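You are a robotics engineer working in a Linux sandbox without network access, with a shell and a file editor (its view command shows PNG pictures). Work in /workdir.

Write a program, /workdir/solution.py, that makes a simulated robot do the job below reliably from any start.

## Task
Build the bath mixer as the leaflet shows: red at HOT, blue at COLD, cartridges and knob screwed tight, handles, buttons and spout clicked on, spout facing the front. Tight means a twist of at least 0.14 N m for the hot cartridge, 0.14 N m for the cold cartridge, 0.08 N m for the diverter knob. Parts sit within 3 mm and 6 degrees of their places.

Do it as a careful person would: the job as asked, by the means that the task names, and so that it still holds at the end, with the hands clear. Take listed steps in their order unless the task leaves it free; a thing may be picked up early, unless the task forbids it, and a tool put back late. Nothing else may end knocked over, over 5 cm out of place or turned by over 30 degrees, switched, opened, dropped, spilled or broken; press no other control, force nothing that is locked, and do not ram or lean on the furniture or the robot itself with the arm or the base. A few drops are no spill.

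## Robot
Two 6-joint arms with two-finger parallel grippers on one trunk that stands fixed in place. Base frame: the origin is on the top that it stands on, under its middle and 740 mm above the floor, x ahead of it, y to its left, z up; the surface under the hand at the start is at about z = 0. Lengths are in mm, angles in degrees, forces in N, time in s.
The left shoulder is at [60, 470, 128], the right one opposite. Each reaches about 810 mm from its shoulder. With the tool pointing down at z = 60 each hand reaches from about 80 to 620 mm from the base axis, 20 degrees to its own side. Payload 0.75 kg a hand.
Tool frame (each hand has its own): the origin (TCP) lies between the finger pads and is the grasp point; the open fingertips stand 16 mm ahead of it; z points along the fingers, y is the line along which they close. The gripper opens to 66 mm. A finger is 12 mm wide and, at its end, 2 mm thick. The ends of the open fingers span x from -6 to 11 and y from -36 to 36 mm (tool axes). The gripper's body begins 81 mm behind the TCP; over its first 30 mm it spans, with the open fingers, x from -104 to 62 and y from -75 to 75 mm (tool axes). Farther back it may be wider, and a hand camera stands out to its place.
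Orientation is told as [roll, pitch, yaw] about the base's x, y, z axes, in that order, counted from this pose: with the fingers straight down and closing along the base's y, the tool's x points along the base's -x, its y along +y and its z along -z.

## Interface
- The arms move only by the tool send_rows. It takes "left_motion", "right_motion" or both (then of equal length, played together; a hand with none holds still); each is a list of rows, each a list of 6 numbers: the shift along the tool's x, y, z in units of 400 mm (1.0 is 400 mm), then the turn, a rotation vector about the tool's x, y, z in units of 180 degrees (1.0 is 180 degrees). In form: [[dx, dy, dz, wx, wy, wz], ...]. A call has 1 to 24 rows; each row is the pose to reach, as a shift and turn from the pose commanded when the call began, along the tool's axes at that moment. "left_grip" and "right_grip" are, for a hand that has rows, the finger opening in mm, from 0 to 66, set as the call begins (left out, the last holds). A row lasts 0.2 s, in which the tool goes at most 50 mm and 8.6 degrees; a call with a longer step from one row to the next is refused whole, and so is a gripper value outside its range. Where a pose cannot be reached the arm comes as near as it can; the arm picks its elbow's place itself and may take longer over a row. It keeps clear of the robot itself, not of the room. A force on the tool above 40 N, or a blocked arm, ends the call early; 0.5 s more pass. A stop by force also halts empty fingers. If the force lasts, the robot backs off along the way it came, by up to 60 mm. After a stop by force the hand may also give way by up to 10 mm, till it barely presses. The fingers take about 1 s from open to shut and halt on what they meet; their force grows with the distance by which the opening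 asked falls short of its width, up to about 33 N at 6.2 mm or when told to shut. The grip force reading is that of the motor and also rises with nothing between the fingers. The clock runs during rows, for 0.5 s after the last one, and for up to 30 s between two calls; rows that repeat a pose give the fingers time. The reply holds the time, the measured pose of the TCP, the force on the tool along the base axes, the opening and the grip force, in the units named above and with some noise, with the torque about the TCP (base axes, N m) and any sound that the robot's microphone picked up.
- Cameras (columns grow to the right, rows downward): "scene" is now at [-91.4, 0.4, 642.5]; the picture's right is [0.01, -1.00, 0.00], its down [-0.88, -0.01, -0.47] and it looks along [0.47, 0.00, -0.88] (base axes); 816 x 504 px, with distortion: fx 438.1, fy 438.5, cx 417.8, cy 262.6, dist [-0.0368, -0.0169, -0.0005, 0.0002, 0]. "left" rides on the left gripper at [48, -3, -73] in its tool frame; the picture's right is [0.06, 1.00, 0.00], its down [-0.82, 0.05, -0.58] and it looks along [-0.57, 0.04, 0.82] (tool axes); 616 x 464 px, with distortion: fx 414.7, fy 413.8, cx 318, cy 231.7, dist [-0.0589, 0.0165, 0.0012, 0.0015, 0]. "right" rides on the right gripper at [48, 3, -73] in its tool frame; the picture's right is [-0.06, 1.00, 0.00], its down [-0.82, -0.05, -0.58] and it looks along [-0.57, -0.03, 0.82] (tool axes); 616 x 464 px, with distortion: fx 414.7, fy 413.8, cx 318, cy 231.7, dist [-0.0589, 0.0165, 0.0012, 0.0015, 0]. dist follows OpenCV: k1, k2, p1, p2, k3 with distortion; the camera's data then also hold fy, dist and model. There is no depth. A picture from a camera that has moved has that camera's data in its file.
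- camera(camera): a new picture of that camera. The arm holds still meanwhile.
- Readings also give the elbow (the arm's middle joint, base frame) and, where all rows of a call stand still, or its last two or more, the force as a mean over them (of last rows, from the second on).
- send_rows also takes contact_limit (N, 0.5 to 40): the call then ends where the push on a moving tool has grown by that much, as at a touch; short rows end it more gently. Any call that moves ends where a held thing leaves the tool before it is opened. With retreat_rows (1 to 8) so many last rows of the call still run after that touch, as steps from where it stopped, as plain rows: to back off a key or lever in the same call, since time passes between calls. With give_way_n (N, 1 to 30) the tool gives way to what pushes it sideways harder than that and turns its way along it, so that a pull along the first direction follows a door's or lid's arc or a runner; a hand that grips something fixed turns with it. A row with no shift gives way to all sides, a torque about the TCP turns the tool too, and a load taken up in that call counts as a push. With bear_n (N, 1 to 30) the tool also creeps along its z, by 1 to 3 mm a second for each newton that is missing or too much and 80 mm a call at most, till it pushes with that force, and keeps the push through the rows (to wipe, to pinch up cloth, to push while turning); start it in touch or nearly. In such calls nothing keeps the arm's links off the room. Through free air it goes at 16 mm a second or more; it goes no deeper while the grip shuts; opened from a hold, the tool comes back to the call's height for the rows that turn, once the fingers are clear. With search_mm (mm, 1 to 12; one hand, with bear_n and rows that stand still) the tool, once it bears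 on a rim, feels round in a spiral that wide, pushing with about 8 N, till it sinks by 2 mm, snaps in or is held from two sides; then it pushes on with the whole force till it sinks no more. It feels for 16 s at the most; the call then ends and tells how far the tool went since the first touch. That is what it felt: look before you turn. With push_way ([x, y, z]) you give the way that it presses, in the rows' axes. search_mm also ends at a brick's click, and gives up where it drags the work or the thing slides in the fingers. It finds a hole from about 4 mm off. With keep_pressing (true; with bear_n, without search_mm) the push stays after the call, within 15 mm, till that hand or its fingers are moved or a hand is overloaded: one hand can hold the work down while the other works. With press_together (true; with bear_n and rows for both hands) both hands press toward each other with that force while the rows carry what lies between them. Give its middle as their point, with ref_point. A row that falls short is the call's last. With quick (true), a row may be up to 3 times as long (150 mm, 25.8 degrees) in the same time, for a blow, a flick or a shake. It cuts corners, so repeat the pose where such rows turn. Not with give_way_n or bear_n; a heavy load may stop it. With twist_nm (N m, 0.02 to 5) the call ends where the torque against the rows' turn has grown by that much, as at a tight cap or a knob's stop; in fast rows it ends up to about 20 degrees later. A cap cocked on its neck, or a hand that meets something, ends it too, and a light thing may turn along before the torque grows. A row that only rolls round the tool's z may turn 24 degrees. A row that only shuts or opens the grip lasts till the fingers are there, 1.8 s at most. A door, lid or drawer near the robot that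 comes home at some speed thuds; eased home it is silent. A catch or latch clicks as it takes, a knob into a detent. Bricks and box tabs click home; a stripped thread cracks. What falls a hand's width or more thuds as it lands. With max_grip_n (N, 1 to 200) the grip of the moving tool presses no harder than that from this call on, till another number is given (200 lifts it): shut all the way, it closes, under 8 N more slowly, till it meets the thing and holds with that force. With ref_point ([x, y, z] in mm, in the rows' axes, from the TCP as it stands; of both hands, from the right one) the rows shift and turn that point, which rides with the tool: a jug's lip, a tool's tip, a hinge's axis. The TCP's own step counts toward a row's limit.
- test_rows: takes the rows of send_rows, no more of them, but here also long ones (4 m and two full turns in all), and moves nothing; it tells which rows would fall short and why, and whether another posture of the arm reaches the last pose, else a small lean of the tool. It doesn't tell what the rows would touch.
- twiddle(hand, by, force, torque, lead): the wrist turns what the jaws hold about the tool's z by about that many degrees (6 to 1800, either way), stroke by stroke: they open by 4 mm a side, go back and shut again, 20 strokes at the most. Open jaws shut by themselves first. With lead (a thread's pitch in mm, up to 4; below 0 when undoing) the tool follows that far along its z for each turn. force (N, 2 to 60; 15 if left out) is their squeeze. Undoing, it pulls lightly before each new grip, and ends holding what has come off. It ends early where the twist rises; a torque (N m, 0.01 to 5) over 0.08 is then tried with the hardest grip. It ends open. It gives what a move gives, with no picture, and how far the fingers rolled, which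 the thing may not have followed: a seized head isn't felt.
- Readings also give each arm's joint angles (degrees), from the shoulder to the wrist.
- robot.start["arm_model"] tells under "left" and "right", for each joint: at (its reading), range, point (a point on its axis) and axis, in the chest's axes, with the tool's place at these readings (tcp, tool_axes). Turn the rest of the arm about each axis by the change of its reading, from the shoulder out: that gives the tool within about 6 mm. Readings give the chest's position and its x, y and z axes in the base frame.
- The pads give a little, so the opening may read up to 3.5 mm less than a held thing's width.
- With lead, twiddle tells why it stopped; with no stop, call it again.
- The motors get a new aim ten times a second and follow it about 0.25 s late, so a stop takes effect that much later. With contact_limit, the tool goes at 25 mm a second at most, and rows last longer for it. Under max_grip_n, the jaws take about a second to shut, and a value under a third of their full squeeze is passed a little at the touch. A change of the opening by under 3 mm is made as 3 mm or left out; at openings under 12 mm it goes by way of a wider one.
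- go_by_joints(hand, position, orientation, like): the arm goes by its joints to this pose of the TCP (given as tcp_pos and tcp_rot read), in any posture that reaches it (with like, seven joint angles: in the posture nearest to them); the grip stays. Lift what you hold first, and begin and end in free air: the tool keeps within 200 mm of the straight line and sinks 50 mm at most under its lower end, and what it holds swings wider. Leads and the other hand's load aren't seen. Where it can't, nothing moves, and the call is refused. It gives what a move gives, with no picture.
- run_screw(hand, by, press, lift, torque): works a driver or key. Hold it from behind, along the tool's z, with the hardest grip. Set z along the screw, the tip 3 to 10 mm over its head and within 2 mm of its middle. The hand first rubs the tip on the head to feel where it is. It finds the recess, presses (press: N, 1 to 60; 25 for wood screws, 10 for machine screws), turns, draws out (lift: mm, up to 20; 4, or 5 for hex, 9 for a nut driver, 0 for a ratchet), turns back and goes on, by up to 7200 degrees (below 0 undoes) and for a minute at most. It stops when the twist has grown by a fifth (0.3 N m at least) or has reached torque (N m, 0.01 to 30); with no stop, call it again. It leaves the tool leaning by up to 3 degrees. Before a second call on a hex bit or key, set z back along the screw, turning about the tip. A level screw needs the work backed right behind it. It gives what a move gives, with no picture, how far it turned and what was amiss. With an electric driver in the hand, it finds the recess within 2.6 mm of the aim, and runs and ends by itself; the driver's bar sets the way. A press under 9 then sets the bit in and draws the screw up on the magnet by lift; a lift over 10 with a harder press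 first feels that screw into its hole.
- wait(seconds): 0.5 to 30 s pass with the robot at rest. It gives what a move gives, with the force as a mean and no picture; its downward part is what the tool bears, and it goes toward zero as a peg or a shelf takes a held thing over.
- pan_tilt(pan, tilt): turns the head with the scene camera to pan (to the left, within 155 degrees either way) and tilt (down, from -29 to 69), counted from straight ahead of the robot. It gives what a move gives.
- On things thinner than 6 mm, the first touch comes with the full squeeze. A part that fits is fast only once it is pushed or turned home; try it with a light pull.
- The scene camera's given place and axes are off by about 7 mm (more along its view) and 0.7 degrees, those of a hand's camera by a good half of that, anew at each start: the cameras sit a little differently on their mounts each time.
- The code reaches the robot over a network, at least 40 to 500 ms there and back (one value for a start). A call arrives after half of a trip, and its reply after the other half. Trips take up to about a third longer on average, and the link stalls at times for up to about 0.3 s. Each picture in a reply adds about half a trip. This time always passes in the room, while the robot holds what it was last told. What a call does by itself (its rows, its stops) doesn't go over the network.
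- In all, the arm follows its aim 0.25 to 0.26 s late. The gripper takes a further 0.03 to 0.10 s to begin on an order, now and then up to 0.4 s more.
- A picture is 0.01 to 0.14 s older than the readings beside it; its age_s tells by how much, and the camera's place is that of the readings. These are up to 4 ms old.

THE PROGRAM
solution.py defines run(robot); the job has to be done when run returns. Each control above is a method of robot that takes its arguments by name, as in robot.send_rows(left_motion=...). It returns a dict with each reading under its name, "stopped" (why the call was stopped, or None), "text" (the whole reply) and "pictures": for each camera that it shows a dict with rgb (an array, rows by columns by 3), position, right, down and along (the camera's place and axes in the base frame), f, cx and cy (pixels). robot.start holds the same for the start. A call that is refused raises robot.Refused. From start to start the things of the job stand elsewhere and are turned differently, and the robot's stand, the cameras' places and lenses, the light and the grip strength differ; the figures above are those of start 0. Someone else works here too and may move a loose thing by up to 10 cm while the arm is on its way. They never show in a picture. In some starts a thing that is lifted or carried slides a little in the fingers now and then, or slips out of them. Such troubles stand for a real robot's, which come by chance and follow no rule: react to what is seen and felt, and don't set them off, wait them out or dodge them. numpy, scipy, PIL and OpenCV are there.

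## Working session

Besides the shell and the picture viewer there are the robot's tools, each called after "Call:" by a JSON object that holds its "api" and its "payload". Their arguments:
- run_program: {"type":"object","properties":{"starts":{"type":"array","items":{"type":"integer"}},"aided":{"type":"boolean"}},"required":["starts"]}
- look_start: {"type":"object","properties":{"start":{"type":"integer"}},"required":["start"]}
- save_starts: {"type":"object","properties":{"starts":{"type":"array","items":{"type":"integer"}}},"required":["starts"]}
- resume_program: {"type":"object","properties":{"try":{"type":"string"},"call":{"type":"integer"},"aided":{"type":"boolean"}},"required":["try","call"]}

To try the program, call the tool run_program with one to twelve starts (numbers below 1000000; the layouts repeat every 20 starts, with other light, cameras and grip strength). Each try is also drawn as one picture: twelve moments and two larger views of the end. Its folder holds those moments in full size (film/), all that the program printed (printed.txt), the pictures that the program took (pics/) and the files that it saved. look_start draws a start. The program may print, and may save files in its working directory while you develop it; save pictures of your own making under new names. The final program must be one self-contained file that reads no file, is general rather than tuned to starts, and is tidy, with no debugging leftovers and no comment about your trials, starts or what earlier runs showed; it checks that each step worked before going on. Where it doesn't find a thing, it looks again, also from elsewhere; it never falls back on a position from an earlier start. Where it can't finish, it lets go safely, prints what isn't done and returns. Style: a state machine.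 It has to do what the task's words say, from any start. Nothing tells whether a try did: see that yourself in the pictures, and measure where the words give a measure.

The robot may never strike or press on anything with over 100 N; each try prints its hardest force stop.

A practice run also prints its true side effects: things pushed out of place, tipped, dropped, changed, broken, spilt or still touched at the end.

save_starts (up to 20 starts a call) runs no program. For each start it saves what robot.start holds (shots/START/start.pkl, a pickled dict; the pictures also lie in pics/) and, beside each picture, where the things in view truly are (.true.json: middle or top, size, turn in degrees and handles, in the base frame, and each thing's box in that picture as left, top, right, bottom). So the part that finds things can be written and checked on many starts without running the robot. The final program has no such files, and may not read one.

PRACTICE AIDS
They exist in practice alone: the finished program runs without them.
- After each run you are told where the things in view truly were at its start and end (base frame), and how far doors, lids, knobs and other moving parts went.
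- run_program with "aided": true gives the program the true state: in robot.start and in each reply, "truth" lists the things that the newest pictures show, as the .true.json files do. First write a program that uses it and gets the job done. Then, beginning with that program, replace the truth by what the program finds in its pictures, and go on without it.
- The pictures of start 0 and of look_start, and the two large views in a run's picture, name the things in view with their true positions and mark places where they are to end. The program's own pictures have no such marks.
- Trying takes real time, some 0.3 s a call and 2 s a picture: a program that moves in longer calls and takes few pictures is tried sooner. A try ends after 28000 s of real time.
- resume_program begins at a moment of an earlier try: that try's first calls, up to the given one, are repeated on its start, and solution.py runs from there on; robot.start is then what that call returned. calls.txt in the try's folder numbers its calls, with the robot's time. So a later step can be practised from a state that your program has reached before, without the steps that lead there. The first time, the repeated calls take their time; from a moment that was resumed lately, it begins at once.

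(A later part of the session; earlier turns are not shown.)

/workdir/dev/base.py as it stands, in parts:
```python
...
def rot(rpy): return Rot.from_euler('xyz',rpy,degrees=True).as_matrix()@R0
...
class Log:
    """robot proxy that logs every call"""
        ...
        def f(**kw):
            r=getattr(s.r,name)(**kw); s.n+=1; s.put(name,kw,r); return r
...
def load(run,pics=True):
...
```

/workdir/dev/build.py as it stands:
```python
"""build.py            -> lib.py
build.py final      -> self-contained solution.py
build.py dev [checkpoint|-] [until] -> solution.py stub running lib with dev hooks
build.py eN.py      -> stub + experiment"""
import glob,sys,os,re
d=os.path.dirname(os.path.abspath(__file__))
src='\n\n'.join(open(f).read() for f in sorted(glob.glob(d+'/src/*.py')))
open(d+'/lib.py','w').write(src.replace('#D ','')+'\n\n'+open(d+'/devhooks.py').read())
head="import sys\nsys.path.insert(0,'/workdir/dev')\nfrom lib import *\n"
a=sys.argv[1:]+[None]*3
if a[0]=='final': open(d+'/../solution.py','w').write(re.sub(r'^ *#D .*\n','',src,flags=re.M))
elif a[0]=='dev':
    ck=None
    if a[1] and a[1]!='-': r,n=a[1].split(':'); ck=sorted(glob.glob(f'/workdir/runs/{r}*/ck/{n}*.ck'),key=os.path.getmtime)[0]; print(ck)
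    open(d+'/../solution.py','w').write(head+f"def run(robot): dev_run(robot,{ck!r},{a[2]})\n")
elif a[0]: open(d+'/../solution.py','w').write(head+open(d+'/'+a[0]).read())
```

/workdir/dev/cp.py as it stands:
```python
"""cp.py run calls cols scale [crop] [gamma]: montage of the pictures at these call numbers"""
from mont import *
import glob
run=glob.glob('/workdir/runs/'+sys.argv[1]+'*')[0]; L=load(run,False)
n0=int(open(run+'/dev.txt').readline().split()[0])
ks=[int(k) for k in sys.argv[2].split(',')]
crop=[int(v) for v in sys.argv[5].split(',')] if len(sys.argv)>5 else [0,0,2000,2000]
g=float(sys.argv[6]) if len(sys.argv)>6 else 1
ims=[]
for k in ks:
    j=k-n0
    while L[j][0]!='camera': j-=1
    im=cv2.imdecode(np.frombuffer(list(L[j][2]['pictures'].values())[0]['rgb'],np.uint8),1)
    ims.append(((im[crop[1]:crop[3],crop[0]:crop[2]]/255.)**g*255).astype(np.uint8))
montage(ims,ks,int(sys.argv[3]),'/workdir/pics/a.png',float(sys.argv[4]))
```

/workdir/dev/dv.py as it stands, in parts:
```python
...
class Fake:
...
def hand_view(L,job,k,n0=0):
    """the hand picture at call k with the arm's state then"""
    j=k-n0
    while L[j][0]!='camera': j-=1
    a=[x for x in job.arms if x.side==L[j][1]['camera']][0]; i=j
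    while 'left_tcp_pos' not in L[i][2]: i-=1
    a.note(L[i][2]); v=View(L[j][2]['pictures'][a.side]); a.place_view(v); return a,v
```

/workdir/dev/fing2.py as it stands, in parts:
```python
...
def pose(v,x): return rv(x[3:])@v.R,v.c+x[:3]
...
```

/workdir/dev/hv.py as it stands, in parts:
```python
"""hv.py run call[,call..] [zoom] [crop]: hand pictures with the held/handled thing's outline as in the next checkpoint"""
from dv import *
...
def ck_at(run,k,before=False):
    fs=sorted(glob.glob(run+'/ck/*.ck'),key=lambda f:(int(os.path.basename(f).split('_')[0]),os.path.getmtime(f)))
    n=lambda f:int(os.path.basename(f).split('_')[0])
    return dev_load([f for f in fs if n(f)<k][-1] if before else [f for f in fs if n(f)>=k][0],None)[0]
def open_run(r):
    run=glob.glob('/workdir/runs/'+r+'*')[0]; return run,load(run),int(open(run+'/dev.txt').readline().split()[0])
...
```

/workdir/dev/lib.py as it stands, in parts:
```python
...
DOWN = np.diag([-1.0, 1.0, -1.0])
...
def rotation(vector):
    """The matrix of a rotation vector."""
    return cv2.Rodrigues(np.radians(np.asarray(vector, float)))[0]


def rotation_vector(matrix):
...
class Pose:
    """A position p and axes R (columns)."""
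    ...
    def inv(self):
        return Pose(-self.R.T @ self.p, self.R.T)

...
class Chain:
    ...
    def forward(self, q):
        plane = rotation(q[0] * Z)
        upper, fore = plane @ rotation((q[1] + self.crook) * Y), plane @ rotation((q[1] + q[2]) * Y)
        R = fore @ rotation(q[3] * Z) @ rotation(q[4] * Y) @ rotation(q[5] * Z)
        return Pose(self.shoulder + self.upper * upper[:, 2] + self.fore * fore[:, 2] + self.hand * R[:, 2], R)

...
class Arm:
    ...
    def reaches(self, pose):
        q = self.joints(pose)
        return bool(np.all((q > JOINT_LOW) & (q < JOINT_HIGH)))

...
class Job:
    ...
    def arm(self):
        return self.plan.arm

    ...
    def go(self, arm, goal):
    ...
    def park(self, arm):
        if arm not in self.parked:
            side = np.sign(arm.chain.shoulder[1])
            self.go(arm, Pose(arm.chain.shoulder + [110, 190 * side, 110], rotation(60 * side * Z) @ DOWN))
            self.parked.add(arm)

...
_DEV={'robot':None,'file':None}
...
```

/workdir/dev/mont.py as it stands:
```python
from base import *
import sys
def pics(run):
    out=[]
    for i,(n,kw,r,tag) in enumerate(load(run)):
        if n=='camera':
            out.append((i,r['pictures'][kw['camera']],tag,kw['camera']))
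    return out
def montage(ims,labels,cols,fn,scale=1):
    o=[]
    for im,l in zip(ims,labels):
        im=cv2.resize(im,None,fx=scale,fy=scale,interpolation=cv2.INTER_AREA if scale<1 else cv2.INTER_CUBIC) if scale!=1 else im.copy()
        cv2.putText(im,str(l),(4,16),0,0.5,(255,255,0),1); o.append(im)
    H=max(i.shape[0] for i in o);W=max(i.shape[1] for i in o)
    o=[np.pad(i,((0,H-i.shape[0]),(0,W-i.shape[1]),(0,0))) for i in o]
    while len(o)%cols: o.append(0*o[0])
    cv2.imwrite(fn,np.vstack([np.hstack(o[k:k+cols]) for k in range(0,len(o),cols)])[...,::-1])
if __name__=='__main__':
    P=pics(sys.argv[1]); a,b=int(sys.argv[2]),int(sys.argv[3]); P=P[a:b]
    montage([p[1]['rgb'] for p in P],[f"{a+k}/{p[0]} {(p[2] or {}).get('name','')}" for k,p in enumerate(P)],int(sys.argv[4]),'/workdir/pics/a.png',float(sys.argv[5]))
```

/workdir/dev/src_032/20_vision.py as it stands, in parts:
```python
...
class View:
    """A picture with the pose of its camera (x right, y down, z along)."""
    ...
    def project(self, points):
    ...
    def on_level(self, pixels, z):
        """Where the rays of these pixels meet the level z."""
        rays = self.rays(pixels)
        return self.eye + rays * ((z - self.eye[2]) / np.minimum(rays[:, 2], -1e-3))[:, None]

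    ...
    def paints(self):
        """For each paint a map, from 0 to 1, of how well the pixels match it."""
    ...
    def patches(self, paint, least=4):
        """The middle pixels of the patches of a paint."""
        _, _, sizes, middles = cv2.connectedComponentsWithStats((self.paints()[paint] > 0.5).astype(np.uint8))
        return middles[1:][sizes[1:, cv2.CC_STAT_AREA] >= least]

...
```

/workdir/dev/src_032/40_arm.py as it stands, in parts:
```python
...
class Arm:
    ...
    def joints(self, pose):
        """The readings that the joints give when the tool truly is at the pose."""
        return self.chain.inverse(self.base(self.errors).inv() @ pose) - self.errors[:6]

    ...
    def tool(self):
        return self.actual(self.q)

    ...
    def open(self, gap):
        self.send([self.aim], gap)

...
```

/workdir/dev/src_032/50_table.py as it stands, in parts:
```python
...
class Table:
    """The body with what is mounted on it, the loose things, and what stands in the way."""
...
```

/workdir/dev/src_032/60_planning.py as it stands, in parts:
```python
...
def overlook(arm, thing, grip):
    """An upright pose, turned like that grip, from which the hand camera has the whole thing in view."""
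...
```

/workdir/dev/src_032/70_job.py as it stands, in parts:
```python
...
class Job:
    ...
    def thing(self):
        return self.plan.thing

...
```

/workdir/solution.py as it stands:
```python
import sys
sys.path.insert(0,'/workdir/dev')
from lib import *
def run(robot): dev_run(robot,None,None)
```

View /workdir/pics/a.png

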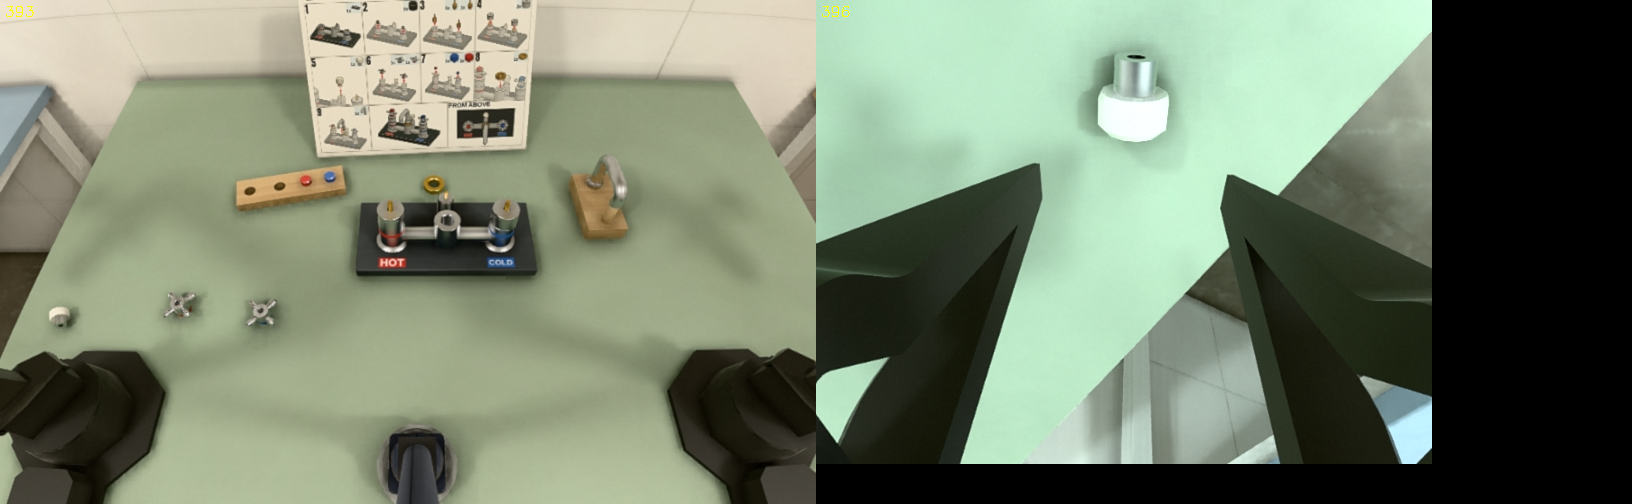

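```bash
cd /workdir/dev; head -62 ../runs/032_start41/dev.txt | cut -c1-220 | awk 'NR<12 || NR>40'; grep -B6 -A3 "knob: the part is not" ../runs/032_start41/dev.txt | cut -c1-220
```

```text
0 -- SURVEY hot valve seat t 0.00
6 head [460.8 -153.2 -12.5] -114.9 0.16 540
8 head [408.2 1563.7 -15.1] -45.7 0.30 179
10 head [493.9 -65.5 -5.8] -94.9 0.20 567
12 head [484.7 -63.1 -1.9] -88.0 0.21 542
14 head [429.4 -22.0 0.4] -120.2 0.28 539
16 head [439.2 2.3 -2.9] -113.6 0.33 535
18 head [435.1 -7.4 -3.7] -114.9 0.32 541
18 PRINT hot valve seat: the mixer body is not in sight
18 -- SURVEY hot valve seat t 18.2
20 head [490.6 -62.9 -3.2] -88.2 0.23 542
68 head [0.0 0.0 0.0] 0.00 0.00 0
70 head [465.3 -78.8 -10.4] -92.5 0.22 533
72 head [439.2 2.2 -2.9] -113.7 0.34 535
74 head [480.5 -63.6 -8.1] -88.3 0.21 542
74 PRINT hot valve seat: the mixer body is not in sight
74 -- SURVEY hot valve seat t 18.2
76 head [456.6 -70.4 -13.1] -93.9 0.26 572
78 head [362.2 -53.2 6.2] 0.07 0.67 553
78 -- CALIBRATE hot valve seat t 18.2
81 calibrate [15.9 13.4 -1.1] 0.79 518
83 calibrate [1.9 0.4 0.7] 0.77 447
88 calibrate [18.5 -2.5 0.9] 0.87 491
90 calibrate [1.4 -0.0 -0.4] 0.84 503
90 -- SEARCH hot valve seat t 150.0
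94 head [491.7 -62.8 -3.9] -88.4 0.22 542
96 head [410.5 1567.8 -10.2] -50.1 0.30 206
98 head [385.1 -38.7 9.1] 16.1 0.29 554
100 head [483.7 -70.9 -0.7] -94.0 0.19 571
102 head [393.5 -50.7 -3.1] 13.2 0.28 537
104 head [440.4 1.8 -5.0] -114.3 0.31 537
106 head [480.1 -63.9 -7.3] -88.2 0.20 542
106 -- SCOUT hot valve seat t 159.3
514 check [0.6 -0.7 0.6] 0.00 0.80 0.78 0.00 False
514 PRINT cold shroud: mounted
514 -- CHOOSE diverter knob t 950.8
514 plan right None 11.6 [545.3 -142.0 0.4] [490.0 -140.0 0.0] [41.0 41.0 68.0 -23.0 53.0 55.0] [32.0 33.0 83.0 21.0 47.0 -55.0] lean 25.0
514 -- APPROACH diverter knob t 950.8
519 seen [7.9 -4.0 3.6] -3.2 0.33 0.30 0.00
519 PRINT diverter knob: the part is not where it was
519 -- SEARCH diverter knob t 961.2
524 head [463.4 -71.7 -13.1] -94.0 0.21 677
526 head [393.1 1521.1 -28.4] -49.8 0.29 170
--
536 -- SCOUT diverter knob t 970.8
539 table [361.8 -52.9 -0.0] blo65(418,-320) blo41(395,266) but85(393,195) col85(212,-197) but74(392,239) han70(125,284) han59(243,200) kno34(514,112) MISSING spout
539 -- CHOOSE diverter knob t 998.9
539 plan left None 12.7 [513.9 112.3 0.1] [230.0 -20.0 0.0] [-43.0 35.0 81.0 25.0 41.0 -47.0] [-69.0 23.0 103.0 -6.0 26.0 12.0] lean 30.0
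539 -- APPROACH diverter knob t 998.9
542 seen [2.1 -10.4 3.9] 8.9 0.27 0.21 0.00
542 PRINT diverter knob: the part is not where it was
542 -- SEARCH diverter knob t 1005.8
547 head [469.0 -66.1 -20.4] -90.6 0.21 678
549 head [393.7 1523.6 -29.1] -50.4 0.32 166
```

```bash
cd /workdir/dev; grep -m1 " table " ../runs/032_start53/dev.txt | cut -c1-260;  grep -A62 -m1 "hot valve seat: mounted" ../runs/032_start53/dev.txt | grep -v " head \|-- " | sed 's/blo[0-9]*([-0-9,]*)//g; s/\(but\|car\|han\|shr\|col\|kno\|spo\)[0-9]*([-0-9,]*)//g' | cut -c1-160; python3 cp.py 032_start41 2,4 2 1
```

```text
22 table [317.9 -62.6 -0.0] blo67(347,219) blo40(351,-333) kno87(232,-291) col85(161,-347) shr84(165,-127) but83(344,145) but80(345,190) han77(158,286) sea77(226,233) shr74(441,221) sea72(422,78) han66(184,84) car65(348,294) car60(346,239) spo41(393,-340) MISS
49 PRINT hot valve seat: mounted
49 plan left None 2.24 [421.6 78.2 -0.0] [190.0 -40.0 0.0] [-47.0 41.0 67.0 2.0 71.0 -59.0] [-76.0 40.0 70.0 2.0 70.0 1.0] lean 0.00
54 seen [-22.4 4.2 -3.1] -0.00 0.04 0.00 0.00
54 PRINT cold valve seat: the part is not where it was
58 table [317.5 -63.0 -0.0]              sea68(496,122) MISSING
58 plan left None 6.6 [495.7 121.9 -0.1] [190.0 -40.0 0.0] [-38.0 46.0 59.0 2.0 75.0 -171.0] [-76.0 40.0 70.0 2.0 70.0 1.0] lean 0.00
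62 seen [-7.2 14.1 -3.0] -0.00 0.00 0.00 0.00
62 PRINT cold valve seat: the part is not where it was
66 table [317.5 -63.0 -0.0]              sea62(143,409,T90) MISSING
66 plan left None 29.4 [142.9 408.7 9.8] [130.0 -40.0 0.0] [-37.0 5.0 143.0 4.0 72.0 3.0] [-64.0 38.0 90.0 -55.0 64.0 120.0] lean 50.0
71 seen [2.6 13.4 3.1] -6.4 0.28 0.20 0.00
71 PRINT cold valve seat: the part is not where it was
76 table [317.5 -63.0 -0.0]              sea34(97,364,T90) MISSING
76 plan left None 29.1 [96.9 363.7 9.5] [130.0 -40.0 0.0] [-55.0 5.0 143.0 -5.0 72.0 -4.0] [-64.0 37.0 90.0 -55.0 64.0 120.0] lean 50.0
81 seen [3.3 6.0 -2.8] 2.87 0.23 0.09 0.00
81 PRINT cold valve seat: the part is not where it was
86 table [317.5 -63.0 -0.0]              MISSING valve seat
88 table [317.5 -63.0 -0.0]              MISSING valve seat
90 table [317.5 -63.0 -0.0]              MISSING valve seat
92 table [317.5 -63.0 -0.0]              sea72(142,554,T90) MISSING
92 PRINT cold valve seat: no hand can take the part
94 table [317.5 -63.0 -0.0]              MISSING valve seat
96 table [317.5 -63.0 -0.0]              sea68(118,385,T90) MISSING
96 PRINT cold valve seat: no hand can take the part
98 table [317.5 -63.0 -0.0]              MISSING valve seat
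100 table [317.5 -63.0 -0.0]              MISSING valve seat
102 table [317.5 -63.0 -0.0]              MISSING valve seat
104 table [317.5 -63.0 -0.0]              MISSING valve seat
106 table [317.5 -63.0 -0.0]              sea65(106,376,T90) MISSING
106 PRINT cold valve seat: no hand can take the part
```

View /workdir/pics/a.png

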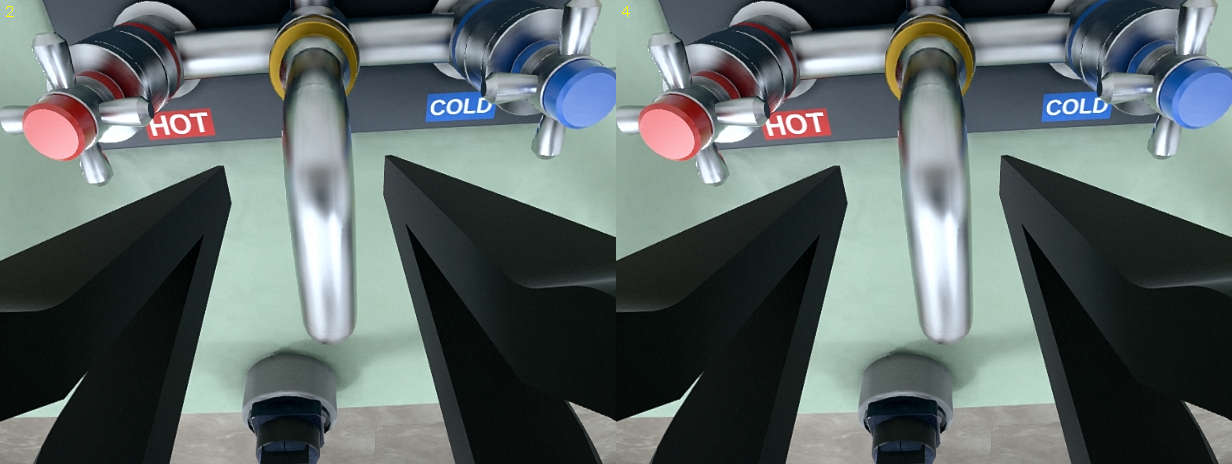

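```bash
cd /workdir/dev; cat > t22.py <<'E'
from hv import *
run,L,n0=open_run(sys.argv[1]); ims=[]
for k in map(int,sys.argv[2].split(',')):
    v=View(L[k][2]['pictures']['scene']); print(v.table)
    P=v.paints(); im=v.rgb[...,::-1].copy()
    m=np.dstack([P['blue'],P['table']*.5,P['red']])*255
    ims+=[im,m.astype(np.uint8)]
    print('red',v.on_level(v.patches('red'),22).round()[:12].tolist()); print('blue',v.on_level(v.patches('blue'),22).round()[:22].tolist())
cv2.imwrite('/workdir/pics/a.png',np.vstack([np.hstack(ims[i:i+2]) for i in range(0,len(ims),2)]))
E
python3 t22.py 032_start41 6
```

```text
[136.13 159.45 143.8 ]
red [[845.0, -204.0, 22.0], [644.0, -20.0, 22.0], [608.0, -176.0, 22.0], [583.0, -174.0, 22.0], [398.0, 247.0, 22.0], [384.0, 345.0, 22.0], [359.0, 44.0, 22.0], [309.0, 40.0, 22.0]]
blue [[880.0, 91.0, 22.0], [840.0, -169.0, 22.0], [629.0, -85.0, 22.0], [617.0, -247.0, 22.0], [594.0, -243.0, 22.0], [561.0, -74.0, 22.0], [401.0, -9.0, 22.0], [423.0, -76.0, 22.0], [399.0, 201.0, 22.0], [398.0, -103.0, 22.0], [356.0, -52.0, 22.0], [325.0, -91.0, 22.0], [352.0, 9.0, 22.0], [353.0, -5.0, 22.0], [290.0, 91.0, 22.0], [290.0, 39.0, 22.0], [231.0, 193.0, 22.0], [18.0, 22.0, 22.0], [-28.0, -9.0, 22.0], [-26.0, 31.0, 22.0]]
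```

View /workdir/pics/a.png

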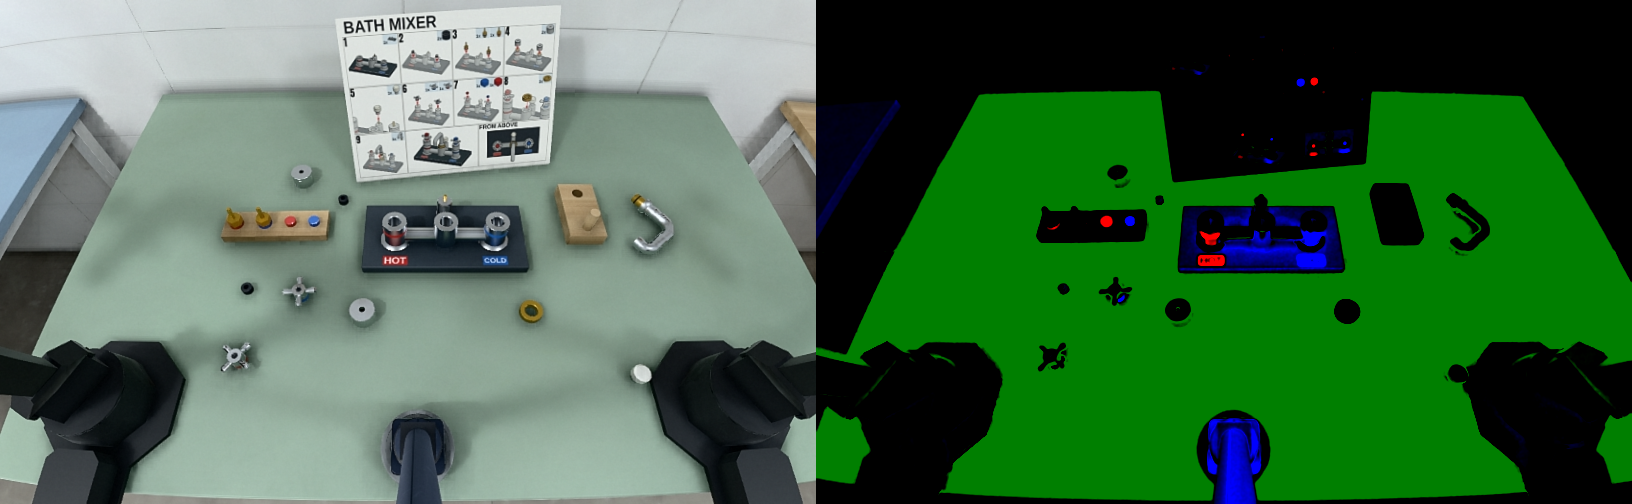

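```bash
cd /workdir/dev; grep -A100 -m1 "hot valve seat: mounted" ../runs/032_start53/dev.txt | tail -42 | grep -v " head \|-- " | sed 's/blo[0-9]*([-0-9,]*)//g; s/\(but\|car\|han\|shr\|col\|kno\|spo\)[0-9]*([-0-9,]*)//g' | cut -c1-160; python3 cp.py 032_start53 54,58,62,66 2 0.8
```

```text
106 PRINT cold valve seat: no hand can take the part
108 table [317.5 -63.0 -0.0]              MISSING valve seat
110 table [317.5 -63.0 -0.0]              MISSING valve seat
112 table [317.5 -63.0 -0.0]              MISSING valve seat
114 table [317.5 -63.0 -0.0]              MISSING valve seat
116 table [317.5 -63.0 -0.0]              MISSING valve seat
118 table [317.5 -63.0 -0.0]              sea42(47,-606,T90) MISSING
118 plan right None 3.1 [47.2 -606.5 9.8] [170.0 -220.0 0.0] [-127.0 4.0 144.0 18.0 69.0 15.0] [101.0 12.0 139.0 -60.0 60.0 147.0] lean 50.0
122 seen [-22.7 14.2 3.1] 91.5 0.11 0.00 0.00
122 PRINT cold valve seat: the part is not where it was
125 table [317.5 -63.0 -0.0]              MISSING valve seat
127 table [317.5 -63.0 -0.0]              MISSING valve seat
129 table [317.5 -63.0 -0.0]              MISSING valve seat
131 table [317.5 -63.0 -0.0]              sea30(157,-340,T90) MISSING
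131 PRINT cold valve seat: no hand can take the part
133 table [317.5 -63.0 -0.0]              MISSING valve seat
135 table [317.5 -63.0 -0.0]              MISSING valve seat
137 table [317.5 -63.0 -0.0]              MISSING valve seat
139 table [317.5 -63.0 -0.0]              MISSING valve seat
141 table [317.5 -63.0 -0.0]              MISSING valve seat
```

View /workdir/pics/a.png

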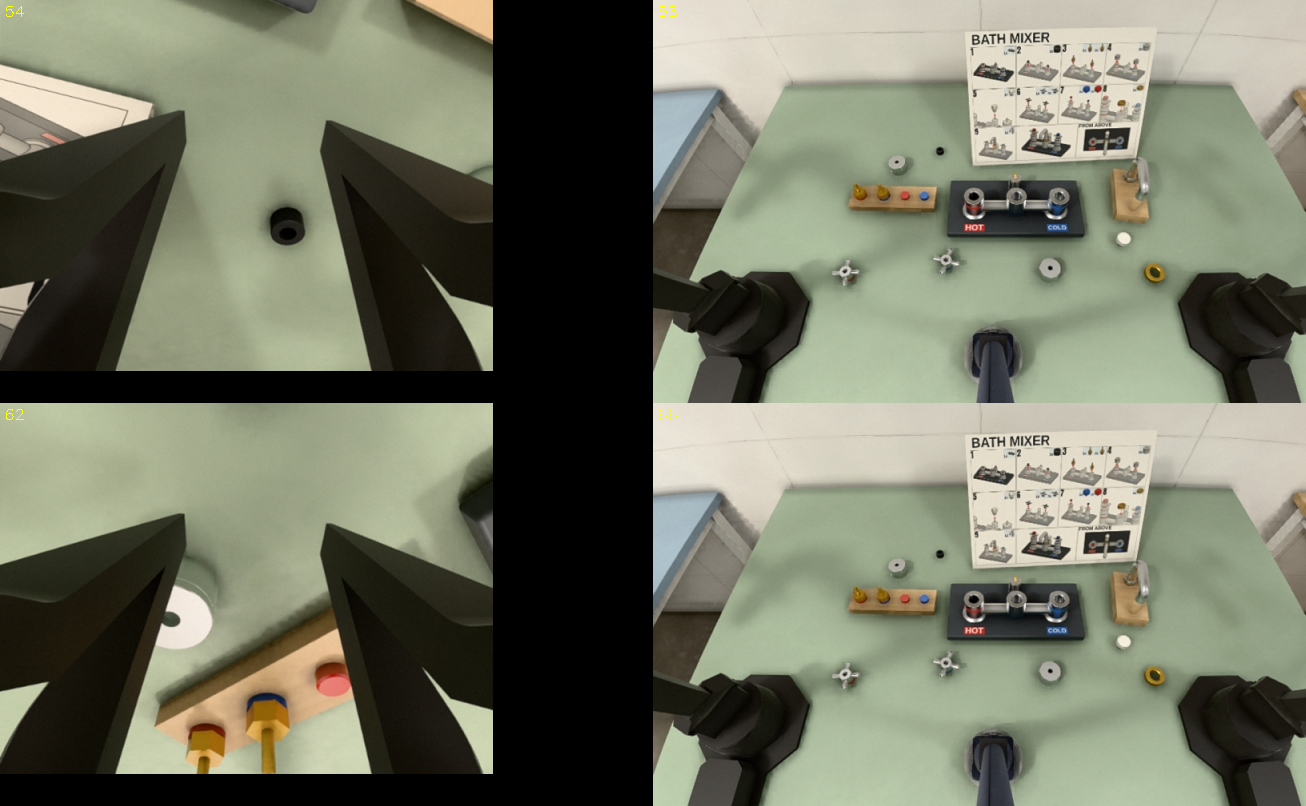

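```bash
cd /workdir/dev; python3 - <<'E'
from hv import *
run,L,n0=open_run('032_start53')
job=ck_at(run,62,True); a,v=hand_view(L,job,62,n0)
print(job.thing.pose.p, v.project(job.thing.pose.p), a.tool.p, a.q.round(), overlook(a,job.thing,job.plan.grip).p, a.joints(overlook(a,job.thing,job.plan.grip)).round())
for t in job.table.loose: print(t.shape.name,t.pose.p.round(),v.project(t.pose.p).round())
for k in range(58,62):
    r=L[k][2]
    if 'left_tcp_pos' in r: print(k,r['left_tcp_pos'],r['left_joint angles'],[l[:200] for l in r['text'].split('\n') if not l.startswith(('left_','right_','time_s','chest','head'))])
E
```

```text
[495.7  121.94  -0.09] [317.21 -51.4 ] [460.85 151.29  81.34] [ -38.   33.   71.    3.   76. -171.] [458.2  151.9   78.34] [ -38.   32.   71.    2.   76. -171.]
cartridge block [347. 219.  -2.] [362. 333.]
spout block [ 351. -333.   -0.] [ 949. -396.]
diverter knob [ 232. -291.    0.] [ 949. -396.]
collar [ 161. -347.    0.] [ 949. -341.]
shroud [ 165. -127.   -0.] [951. 197.]
button [344. 145.  11.] [495. 286.]
button [345. 190.  11.] [414. 329.]
handle [158. 286.   0.] [437. 488.]
shroud [441. 221.  -0.] [230. 230.]
handle [184.  84.  -0.] [699. 372.]
cartridge [348. 294.   6.] [264. 396.]
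cartridge [346. 239.   6.] [335. 360.]
spout [ 393. -340.    5.] [ 949. -396.]
valve seat [496. 122.  -0.] [317. -51.]
59 [501.8, 331.5, 135.2] [18.5, 21.2, 0.0, 78.7, -2.6, 79.2, 135.9] ["left joints allow a turn about the tool's z of: [310.0, -30.0]"]
60 [463.6, 162.7, 81.5] [38.3, 32.5, 0.0, 70.6, -2.7, 75.9, 170.9] ["left joints allow a turn about the tool's z of: [340.0, 0.0]"]
61 [463.6, 162.7, 81.4] [38.3, 32.5, 0.0, 70.6, -2.7, 75.9, 170.9] ["left joints allow a turn about the tool's z of: [340.0, 0.0]"]
```

```bash
cd /workdir/dev; grep -A75 -m1 -- "-- INSERT hot cartridge" ../runs/032_start58/dev.txt | grep -v "tighten\|lowered" | cut -c1-170; echo; grep -A45 -m1 -- "-- INSERT hot cartridge" ../runs/032_start54/dev.txt | grep -v "lowered" | cut -c1-170
```

```text
127 -- INSERT hot cartridge t 234.6
128 held [0.0 0.1 -0.3] [-0.1 -0.3 -0.1] 0.84 0.84 0.84 0.37 23.0
128 body [-0.5 0.7 0.2] 0.08 0.82 182
131 lined up [0.3 -0.1 3.9]
135 held [0.2 0.1 -0.2] [-0.2 0.0 -0.5] 0.89 0.82 0.89 0.32 23.0
135 body [-0.0 -0.1 0.0] 0.13 0.76 166
135 inserted [-0.2 -0.0 -0.5] 
135 -- SCREW hot cartridge t 241.6
139 stroke 147.3 0.03 [-1.0 0.3 -2.2] 23.2 None
145 stroke 446.8 0.06 [0.2 0.1 0.5] 23.5 None
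153 stroke 747.2 0.06 [-2.0 0.3 -7.5] 23.5 None
160 stroke 1047.5 0.01 [0.6 -0.0 -4.8] 23.5 None
166 stroke 1088.7 -0.11 [-2.6 -5.1 -5.3] 23.9 stopped
171 -- RELEASE hot cartridge t 298.9
174 -- CHECK hot cartridge t 302.6
178 body [-0.3 0.0 -0.0] -0.15 0.86 319
178 check [-0.4 0.9 4.3] 26.6 0.48 0.48 0.22 True
183 at grasp [-0.3 -0.6 0.3]
185 grip 24.4 32.5
185 PRINT hot cartridge: the part is not screwed home
185 -- SCREW hot cartridge t 317.2
189 stroke 5.8 -0.32 [-2.5 6.7 -1.8] 21.4 stopped
202 -- RELEASE hot cartridge t 332.2
205 -- CHECK hot cartridge t 336.1
209 body [0.1 -0.1 0.1] 0.02 0.89 188
209 check [-0.9 0.4 3.5] -14.3 0.67 0.67 0.29 True
212 at grasp [-0.3 0.3 -0.2]
214 grip 23.2 32.7
214 PRINT hot cartridge: the part is not screwed home
214 -- SCREW hot cartridge t 347.0
218 stroke 6.2 -0.05 [-0.0 0.8 -2.5] 23.7 stopped
219 -- RELEASE hot cartridge t 351.9
222 -- CHECK hot cartridge t 355.5
223 body [0.1 0.0 0.5] 0.07 0.88 184
223 check [-0.4 0.3 1.9] -19.4 0.80 0.80 0.30 True
223 PRINT hot cartridge: mounted
223 -- CHOOSE cold cartridge t 355.5
223 plan left None 1.52 [351.0 316.3 6.0] [230.0 20.0 0.0] [-25.0 5.0 121.0 -2.0 54.0 15.0] [-67.0 30.0 84.0 -2.0 66.0 -14.0] lean 0.00
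223 -- APPROACH cold cartridge t 355.5
226 seen [0.0 0.4 -1.0] 2.19 0.74 0.74 -0.17
226 plan left None 1.49 [351.0 316.7 5.0] [230.0 20.0 0.0] [-25.0 6.0 121.0 -2.0 53.0 13.0] [-67.0 30.0 84.0 -2.0 66.0 -14.0] lean 0.00
226 -- GRASP cold cartridge t 361.1
228 seen [-0.3 0.3 0.9] 0.34 0.75 0.75 -0.15
230 at grasp [0.3 0.3 0.5]
232 grip 23.0 33.5
234 held [-0.1 0.2 -0.4] [-0.1 0.3 -0.2] 0.78 0.71 0.78 -0.25 23.0
234 -- CARRY cold cartridge t 370.4
237 -- SET_DOWN cold cartridge t 377.0
238 held [0.1 -0.1 -0.1] [0.1 0.0 0.4] 0.85 0.82 0.85 -0.29 23.0
245 lined up [0.2 0.1 4.2]

99 -- INSERT hot cartridge t 219.6
100 held [0.3 -0.1 -0.9] [0.1 -0.4 0.4] 0.67 0.66 0.67 0.29 22.9
100 body [-0.1 -0.9 -0.4] -0.13 0.78 178
103 lined up [-0.4 0.4 3.3]
106 held [0.5 -0.0 -1.1] [-0.1 -0.3 -0.0] 0.83 0.72 0.83 0.28 22.9
106 body [-0.3 0.2 -1.0] -0.08 0.80 169
106 inserted [-0.4 0.3 1.9] 
106 -- SCREW hot cartridge t 228.0
110 stroke 146.6 0.04 [0.1 -0.2 -1.7] 23.2 None
117 stroke 446.9 0.08 [-1.2 0.1 -5.6] 23.4 None
125 stroke 747.6 0.04 [-0.9 0.3 -4.2] 23.4 None
133 stroke 1046.7 0.11 [-0.9 0.1 -11.5] 25.8 None
141 stroke 1077.9 -0.18 [-1.3 -3.4 -4.2] 23.7 stopped
142 tighten -128.9 0.09 0.06 23.4
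143 tighten -126.4 0.16 0.06 23.4
144 tighten -124.0 0.28 0.06 23.4
145 tighten -120.8 0.22 0.06 23.7
146 tighten -118.4 0.27 0.06 23.8
147 tighten -114.9 0.26 0.06 24.0
148 tighten -112.0 0.26 0.06 24.2
149 tighten -107.8 0.13 0.06 23.7
150 tighten -106.9 0.43 0.06 23.8
150 -- RELEASE hot cartridge t 307.6
153 -- CHECK hot cartridge t 312.0
157 body [0.4 0.1 -0.4] -0.03 0.78 333
157 check [-0.5 0.7 3.2] 24.5 0.44 0.44 0.24 True
161 at grasp [0.5 0.4 -1.3]
163 grip 25.0 32.9
163 PRINT hot cartridge: the part is not screwed home
163 -- SCREW hot cartridge t 328.2
167 stroke 6.7 -0.16 [-2.3 5.4 -0.3] 22.6 stopped
168 tighten 15.9 0.07 0.00 22.2
169 tighten 18.5 0.11 0.00 21.8
170 tighten 21.6 0.02 0.00 21.3
171 tighten 24.1 0.17 0.00 20.8
172 tighten 27.2 0.12 0.00 20.3
173 tighten 30.7 0.09 0.00 19.8
174 tighten 32.9 0.18 0.00 19.5
175 tighten 36.0 0.24 0.00 19.4
176 tighten 38.7 0.23 0.00 19.2
177 tighten 42.0 0.25 0.00 19.0
177 -- RELEASE hot cartridge t 344.3
180 -- CHECK hot cartridge t 349.6
184 body [0.0 -0.2 -0.1] 0.04 0.75 186
```

```bash
cd /workdir/dev; cat > tw.py <<'E'
from base import *
import sys,glob
for run in sys.argv[1:]:
    run=glob.glob('../runs/'+run+'*')[0]; L=load(run,False); n0=int(open(run+'/dev.txt').readline().split()[0]); out=''
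    for l in open(run+'/dev.txt'):
        w=l.split()
        if w[1]=='--' and w[2]=='SCREW': out+='\n'+run[-2:]+' '+w[4][:4]+': '
        if w[1] in('stroke','tighten'):
            n,kw,r,_=L[int(w[0])-n0]; s='left' if 'left_motion' in kw else 'right'
            z=rot(r[s+'_tcp_rot'])[:,2]; t=-np.dot(r[s+'_moment'],z)
            out+=('%s%.0f(%.0f) '%('|' if w[1]=='stroke' else '',100*t,100*r[s+'_moment'][2]))+('STOP@%s '%w[2] if r['stopped'] else '')
    print(out)
E
python3 tw.py 032_start54 032_start58 032_start48 032_start50 032_start51 032_start52
```

```text
54 cart: |5(4) |8(8) |3(4) |11(11) |-19(-18) STOP@1077.9 10(9) 17(16) 28(28) 22(22) 27(27) 26(26) 27(26) 14(13) 43(43) 
54 cart: |-16(-16) STOP@6.7 7(7) 11(11) 3(2) 17(17) 13(12) 10(9) 18(18) 24(24) 23(23) 25(25) 
54 cart: |-0(-2) |-1(-4) |3(0) |15(12) |-11(-9) STOP@1077.8 9(12) 22(23) 32(34) 

58 cart: |2(3) |7(6) |5(6) |2(1) |-10(-11) STOP@1088.7 16(17) 18(19) 26(27) 19(18) 39(40) 
58 cart: |-32(-32) STOP@5.8 7(6) 17(17) 6(6) 6(6) 8(7) 15(14) 14(14) 23(22) 19(17) 15(15) 22(21) 0(0) STOP@40.8 28(29) 
58 cart: |-4(-5) STOP@6.2 33(33) 
58 cart: |6(6) |7(7) |7(7) |14(14) |-15(-15) STOP@1077.9 14(14) 26(26) 38(38) 
58 knob: |6(4) |3(0) |3(3) |3(2) |1(1) |3(2) |5(3) |-18(-19) STOP@2162.0 32(30) 

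48 cart: |4(4) |6(6) |6(6) |7(7) |-24(-24) STOP@1076.9 9(9) 26(26) 32(32) 
48 cart: |7(6) |4(3) |3(4) |9(8) |-22(-21) STOP@1069.9 5(4) 31(29) 25(23) 31(29) 33(31) 
48 knob: |8(8) |8(6) |3(3) |4(5) |6(6) |2(2) |6(3) |-14(-12) STOP@2167.4 2(2) 13(13) 12(12) 16(16) 21(21) 

50 cart: |1(2) |4(5) |0(1) |5(4) |-18(-18) STOP@1081.7 1(2) -1(-1) 7(7) 3(3) 4(4) 7(7) 13(12) 14(14) 13(13) 15(15) 2(2) 4(4) 8(8) 14(14) |-9(-10) STOP@1108.1 10(10) 15(15) 20(20) 22(22) 27(27) 28(28) 
50 cart: |2(1) |2(2) |8(7) |6(6) |-4(-4) STOP@1082.9 16(17) 32(32) 
50 knob: |3(2) |2(0) |1(-1) |4(4) |-2(-5) |3(1) |0(-3) |-23(-23) STOP@2160.6 15(13) 

51 cart: |4(4) |6(6) |3(3) |-15(-14) STOP@1079.4 11(10) 29(28) 36(36) 
51 cart: |3(3) |4(4) |4(4) |4(4) STOP@1075.7 30(30) 
51 knob: |0(-1) |1(1) |2(2) |-2(-3) |3(2) |4(4) |4(4) |-14(-13) STOP@2167.0 14(15) 

52 cart: |4(5) |5(3) |6(7) |5(3) |-32(-33) STOP@1078.9 17(18) 27(28) 35(36) 
52 cart: |4(5) |1(1) |3(3) |9(10) |-21(-22) STOP@1079.5 24(23) 27(28) 38(37) 
52 knob: |-0(-1) |1(3) |1(0) |-1(2) |5(8) |5(6) |3(5) |1(0) |-3(-3) STOP@2414.9 2(2) -1(-1) 2(2) 0(0) 3(2) 4(3) 1(1) 1(1) -1(-1) -0(0) 1(1) 4(4) 3(3) 4(3) |-18(-18) STOP@2470.6 10(11) 15(15) 17(17) 
```

```bash
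cd /workdir/dev; cat > e31.py <<'E'
import lib
from base import Log
def run(robot):
    robot=lib._DEV['robot']=Log(robot); job=Job(robot); arm=job.arms[1]; job.park(job.arms[0])
    rng=np.random.default_rng(1); out=[]; sh=arm.chain.shoulder
    job.go(arm,Pose(sh*[1,1,0]+[230,100,230],rotation(25*Z)@DOWN))
    for k in range(420):
        r=rng.uniform(110,230); h=rng.uniform(-20,80); lean=0 if k%2 else rng.uniform(-45,45)
        goal=Pose(sh*[1,1,0]+rotation(h*Z)@[r,0,rng.uniform(15,110)],rotation((h+rng.uniform(-150,150))*Z)@DOWN@rotation(lean*Y))
        if not arm.reaches(goal): continue
        step=arm.chain.forward(arm.aim).inv()@goal
        try: t=robot.test_rows(right_motion=[np.r_[step.p/400,rotation_vector(step.R)/180].tolist()])['text']
        except robot.Refused as e: t='refused '+str(e)
        out.append((arm.joints(goal),t))
    import pickle; pickle.dump(out,open('tests.pkl','wb'))
    for q,t in out[:6]: print(q.round(),t[:400])
E
python3 build.py e31.py
```

```text
(no output)
```

Call:
{"api": "run_program", "payload": {"starts": [2]}}

```text
start 2: the program ran to its end; ended at 46 s after 421 calls; force stops 0; side effects: none; picture: runs/033_start2/film.png
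truly, at the start (base frame, mm): valve seat middle [124.0, 332.0, 6.0], turned -25.0 degrees; valve shroud middle [289.0, 281.0, 14.0], turned -143.0 degrees; valve seat middle [374.0, 395.0, 6.0], turned 118.0 degrees; valve shroud middle [520.0, 197.0, 14.0], turned -69.0 degrees; spout collar middle [228.0, -285.0, 6.0], turned 66.0 degrees; hot cartridge middle [406.0, 298.0, 35.0], turned -80.0 degrees; hot cross handle middle [270.0, 364.0, 14.0], turned 23.0 degrees; hot index button middle [424.0, 195.0, 20.0], turned -80.0 degrees; cold cartridge middle [416.0, 244.0, 35.0], turned -80.0 degrees; cold cross handle middle [145.0, 209.0, 14.0], turned 94.0 degrees; cold index button middle [432.0, 151.0, 20.0], turned -80.0 degrees; bath spout middle [352.0, -316.0, 62.0], turned -118.0 degrees; diverter knob middle [145.0, -319.0, 15.0], turned -131.0 degrees; bath mixer body middle [370.0, -50.0, 42.0], turned -90.0 degrees; cartridge block middle [419.0, 224.0, 9.0], turned -80.0 degrees; spout block middle [354.0, -317.0, 36.0], turned -118.0 degrees
truly, at the end (base frame, mm): valve seat middle [124.0, 332.0, 6.0], turned -25.0 degrees; valve shroud middle [289.0, 281.0, 14.0], turned -143.0 degrees; valve seat middle [374.0, 395.0, 6.0], turned 118.0 degrees; valve shroud middle [520.0, 197.0, 14.0], turned -69.0 degrees; spout collar middle [228.0, -285.0, 6.0], turned 66.0 degrees; hot cartridge middle [406.0, 298.0, 35.0], turned -80.0 degrees; hot cross handle middle [270.0, 364.0, 14.0], turned 23.0 degrees; hot index button middle [424.0, 195.0, 20.0], turned -80.0 degrees; cold cartridge middle [416.0, 244.0, 35.0], turned -80.0 degrees; cold cross handle middle [145.0, 209.0, 14.0], turned 94.0 degrees; cold index button middle [432.0, 151.0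, 20.0], turned -80.0 degrees; bath spout middle [352.0, -316.0, 62.0], turned -118.0 degrees; diverter knob middle [145.0, -319.0, 15.0], turned -131.0 degrees; spout block middle [354.0, -317.0, 36.0], turned -118.0 degrees; bath mixer body middle [370.0, -50.0, 42.0], turned -90.0 degrees
[113. -36. 152. -34.  70. 108.] every row is in reach
[ 63. -28. 152.   0.  56. -15.] every row is in reach
[ 61. -39. 160.  -4.  60. -79.] right hand would fall short: row 1 (row 1: the arm would meet the robot's body; short by 77.0 mm and 35.0 degrees; no clear posture reaches the last pose from here)
[ 25. -27. 157.   0.  49.  29.] right hand would fall short: row 1 (row 1: the arm would meet the robot's body; short by 15.0 mm and 2.0 degrees; no clear posture reaches the last pose from here; it does with the tool turned by [-10.0, 11.0, 0.0] degrees about the base axes)
[  5. -12. 146.   1.  69.   2.] every row is in reach
[ 76. -17. 137.   0.  60. -12.] every row is in reach
```

```bash
cd /workdir/dev; cat > t23.py <<'E'
from t17 import *
import collections
st=pickle.load(open('/workdir/shots/2/start.pkl','rb')); arms=[Arm(Fake(st),h) for h in('left','right')]; a=arms[1]
T=Table([x.chain.shoulder for x in arms]); D=pickle.load(open('../runs/033_start2/tests.pkl','rb'))
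print(collections.Counter(t[:70].split(';')[0][-40:] for q,t in D))
bad=np.array(['no clear posture' in t for q,t in D]); other=np.array(['short' in t for q,t in D])&~bad; print(bad.sum(),other.sum())
sh=a.chain.shoulder
def room(q,S,gap=47): return a.room(q,gap,S).min()
S=T.fixtures[5:]
r=np.array([room(q,S) for q,t in D])
for lo in range(-20,60,5): 
    m=(r>=lo)&(r<lo+5)&~other; print(lo,m.sum(),bad[m].sum())
print('54:',room(np.array([39,-34.6,152.7,-5.7,61.6,35]),S), a.q, a.joints(Pose([183.8,-393,68],DOWN)))
print([ (q.round().tolist(),round(x)) for (q,t),x,b in zip(D,r,bad) if b and x>10][:30])
E
python3 t23.py
```

```text
Counter({'every row is in reach': 267, 'ow 1 (row 1: the arm would meet the robo': 146, 'ow 1 (row 1: joint 6 at its end (1 is at': 4})
144 6
-20 7 7
-15 17 15
-10 14 13
-5 18 16
0 15 13
5 23 20
10 24 14
15 20 10
20 18 8
25 19 4
30 218 6
35 0 0
40 0 0
45 0 0
50 0 0
55 0 0
54: 18.408105240928606 [ 63.98  44.41  21.4    0.1  115.12  63.72] [ 31.88 -33.96 152.29   0.    61.67  31.88]
[([56.0, -16.0, 153.0, -27.0, 54.0, -53.0], 30), ([7.0, -19.0, 155.0, 0.0, 44.0, -44.0], 22), ([42.0, -30.0, 149.0, 4.0, 62.0, -109.0], 24), ([44.0, -9.0, 148.0, 11.0, 61.0, -160.0], 15), ([-28.0, -34.0, 165.0, 33.0, 27.0, -56.0], 24), ([79.0, -29.0, 153.0, 0.0, 56.0, 60.0], 13), ([-17.0, -24.0, 155.0, 0.0, 49.0, -75.0], 22), ([54.0, -36.0, 147.0, -3.0, 70.0, -65.0], 17), ([28.0, -29.0, 151.0, 0.0, 58.0, -112.0], 17), ([44.0, -31.0, 155.0, 0.0, 56.0, 86.0], 13), ([4.0, -22.0, 157.0, 0.0, 45.0, -81.0], 14), ([41.0, -33.0, 154.0, -1.0, 61.0, -22.0], 12), ([-21.0, -4.0, 144.0, 21.0, 77.0, 21.0], 16), ([54.0, -28.0, 152.0, -15.0, 54.0, -93.0], 26), ([-5.0, -13.0, 141.0, 10.0, 89.0, 12.0], 20), ([1.0, -29.0, 152.0, 0.0, 57.0, -66.0], 15), ([39.0, -1.0, 140.0, -15.0, 82.0,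 166.0], 19), ([-16.0, -36.0, 149.0, 0.0, 67.0, 78.0], 12), ([55.0, -30.0, 154.0, 0.0, 56.0, -77.0], 12), ([49.0, -18.0, 150.0, -12.0, 56.0, 135.0], 33), ([8.0, -22.0, 156.0, 0.0, 46.0, -37.0], 23), ([51.0, -20.0, 151.0, 12.0, 58.0, -138.0], 22), ([39.0, -25.0, 150.0, 22.0, 63.0, 59.0], 31), ([-20.0, -25.0, 151.0, 19.0, 62.0, -121.0], 28), ([-49.0, -38.0, 167.0, 58.0, 39.0, -96.0], 16), ([-5.0, -26.0, 153.0, -6.0, 53.0, -92.0], 30), ([9.0, -34.0, 150.0, 14.0, 68.0, -108.0], 15), ([-34.0, -5.0, 135.0, 13.0, 88.0, 15.0], 34), ([1.0, -24.0, 157.0, 0.0, 47.0, -71.0], 12), ([-8.0, -27.0, 155.0, 0.0, 52.0, 133.0], 14)]
```

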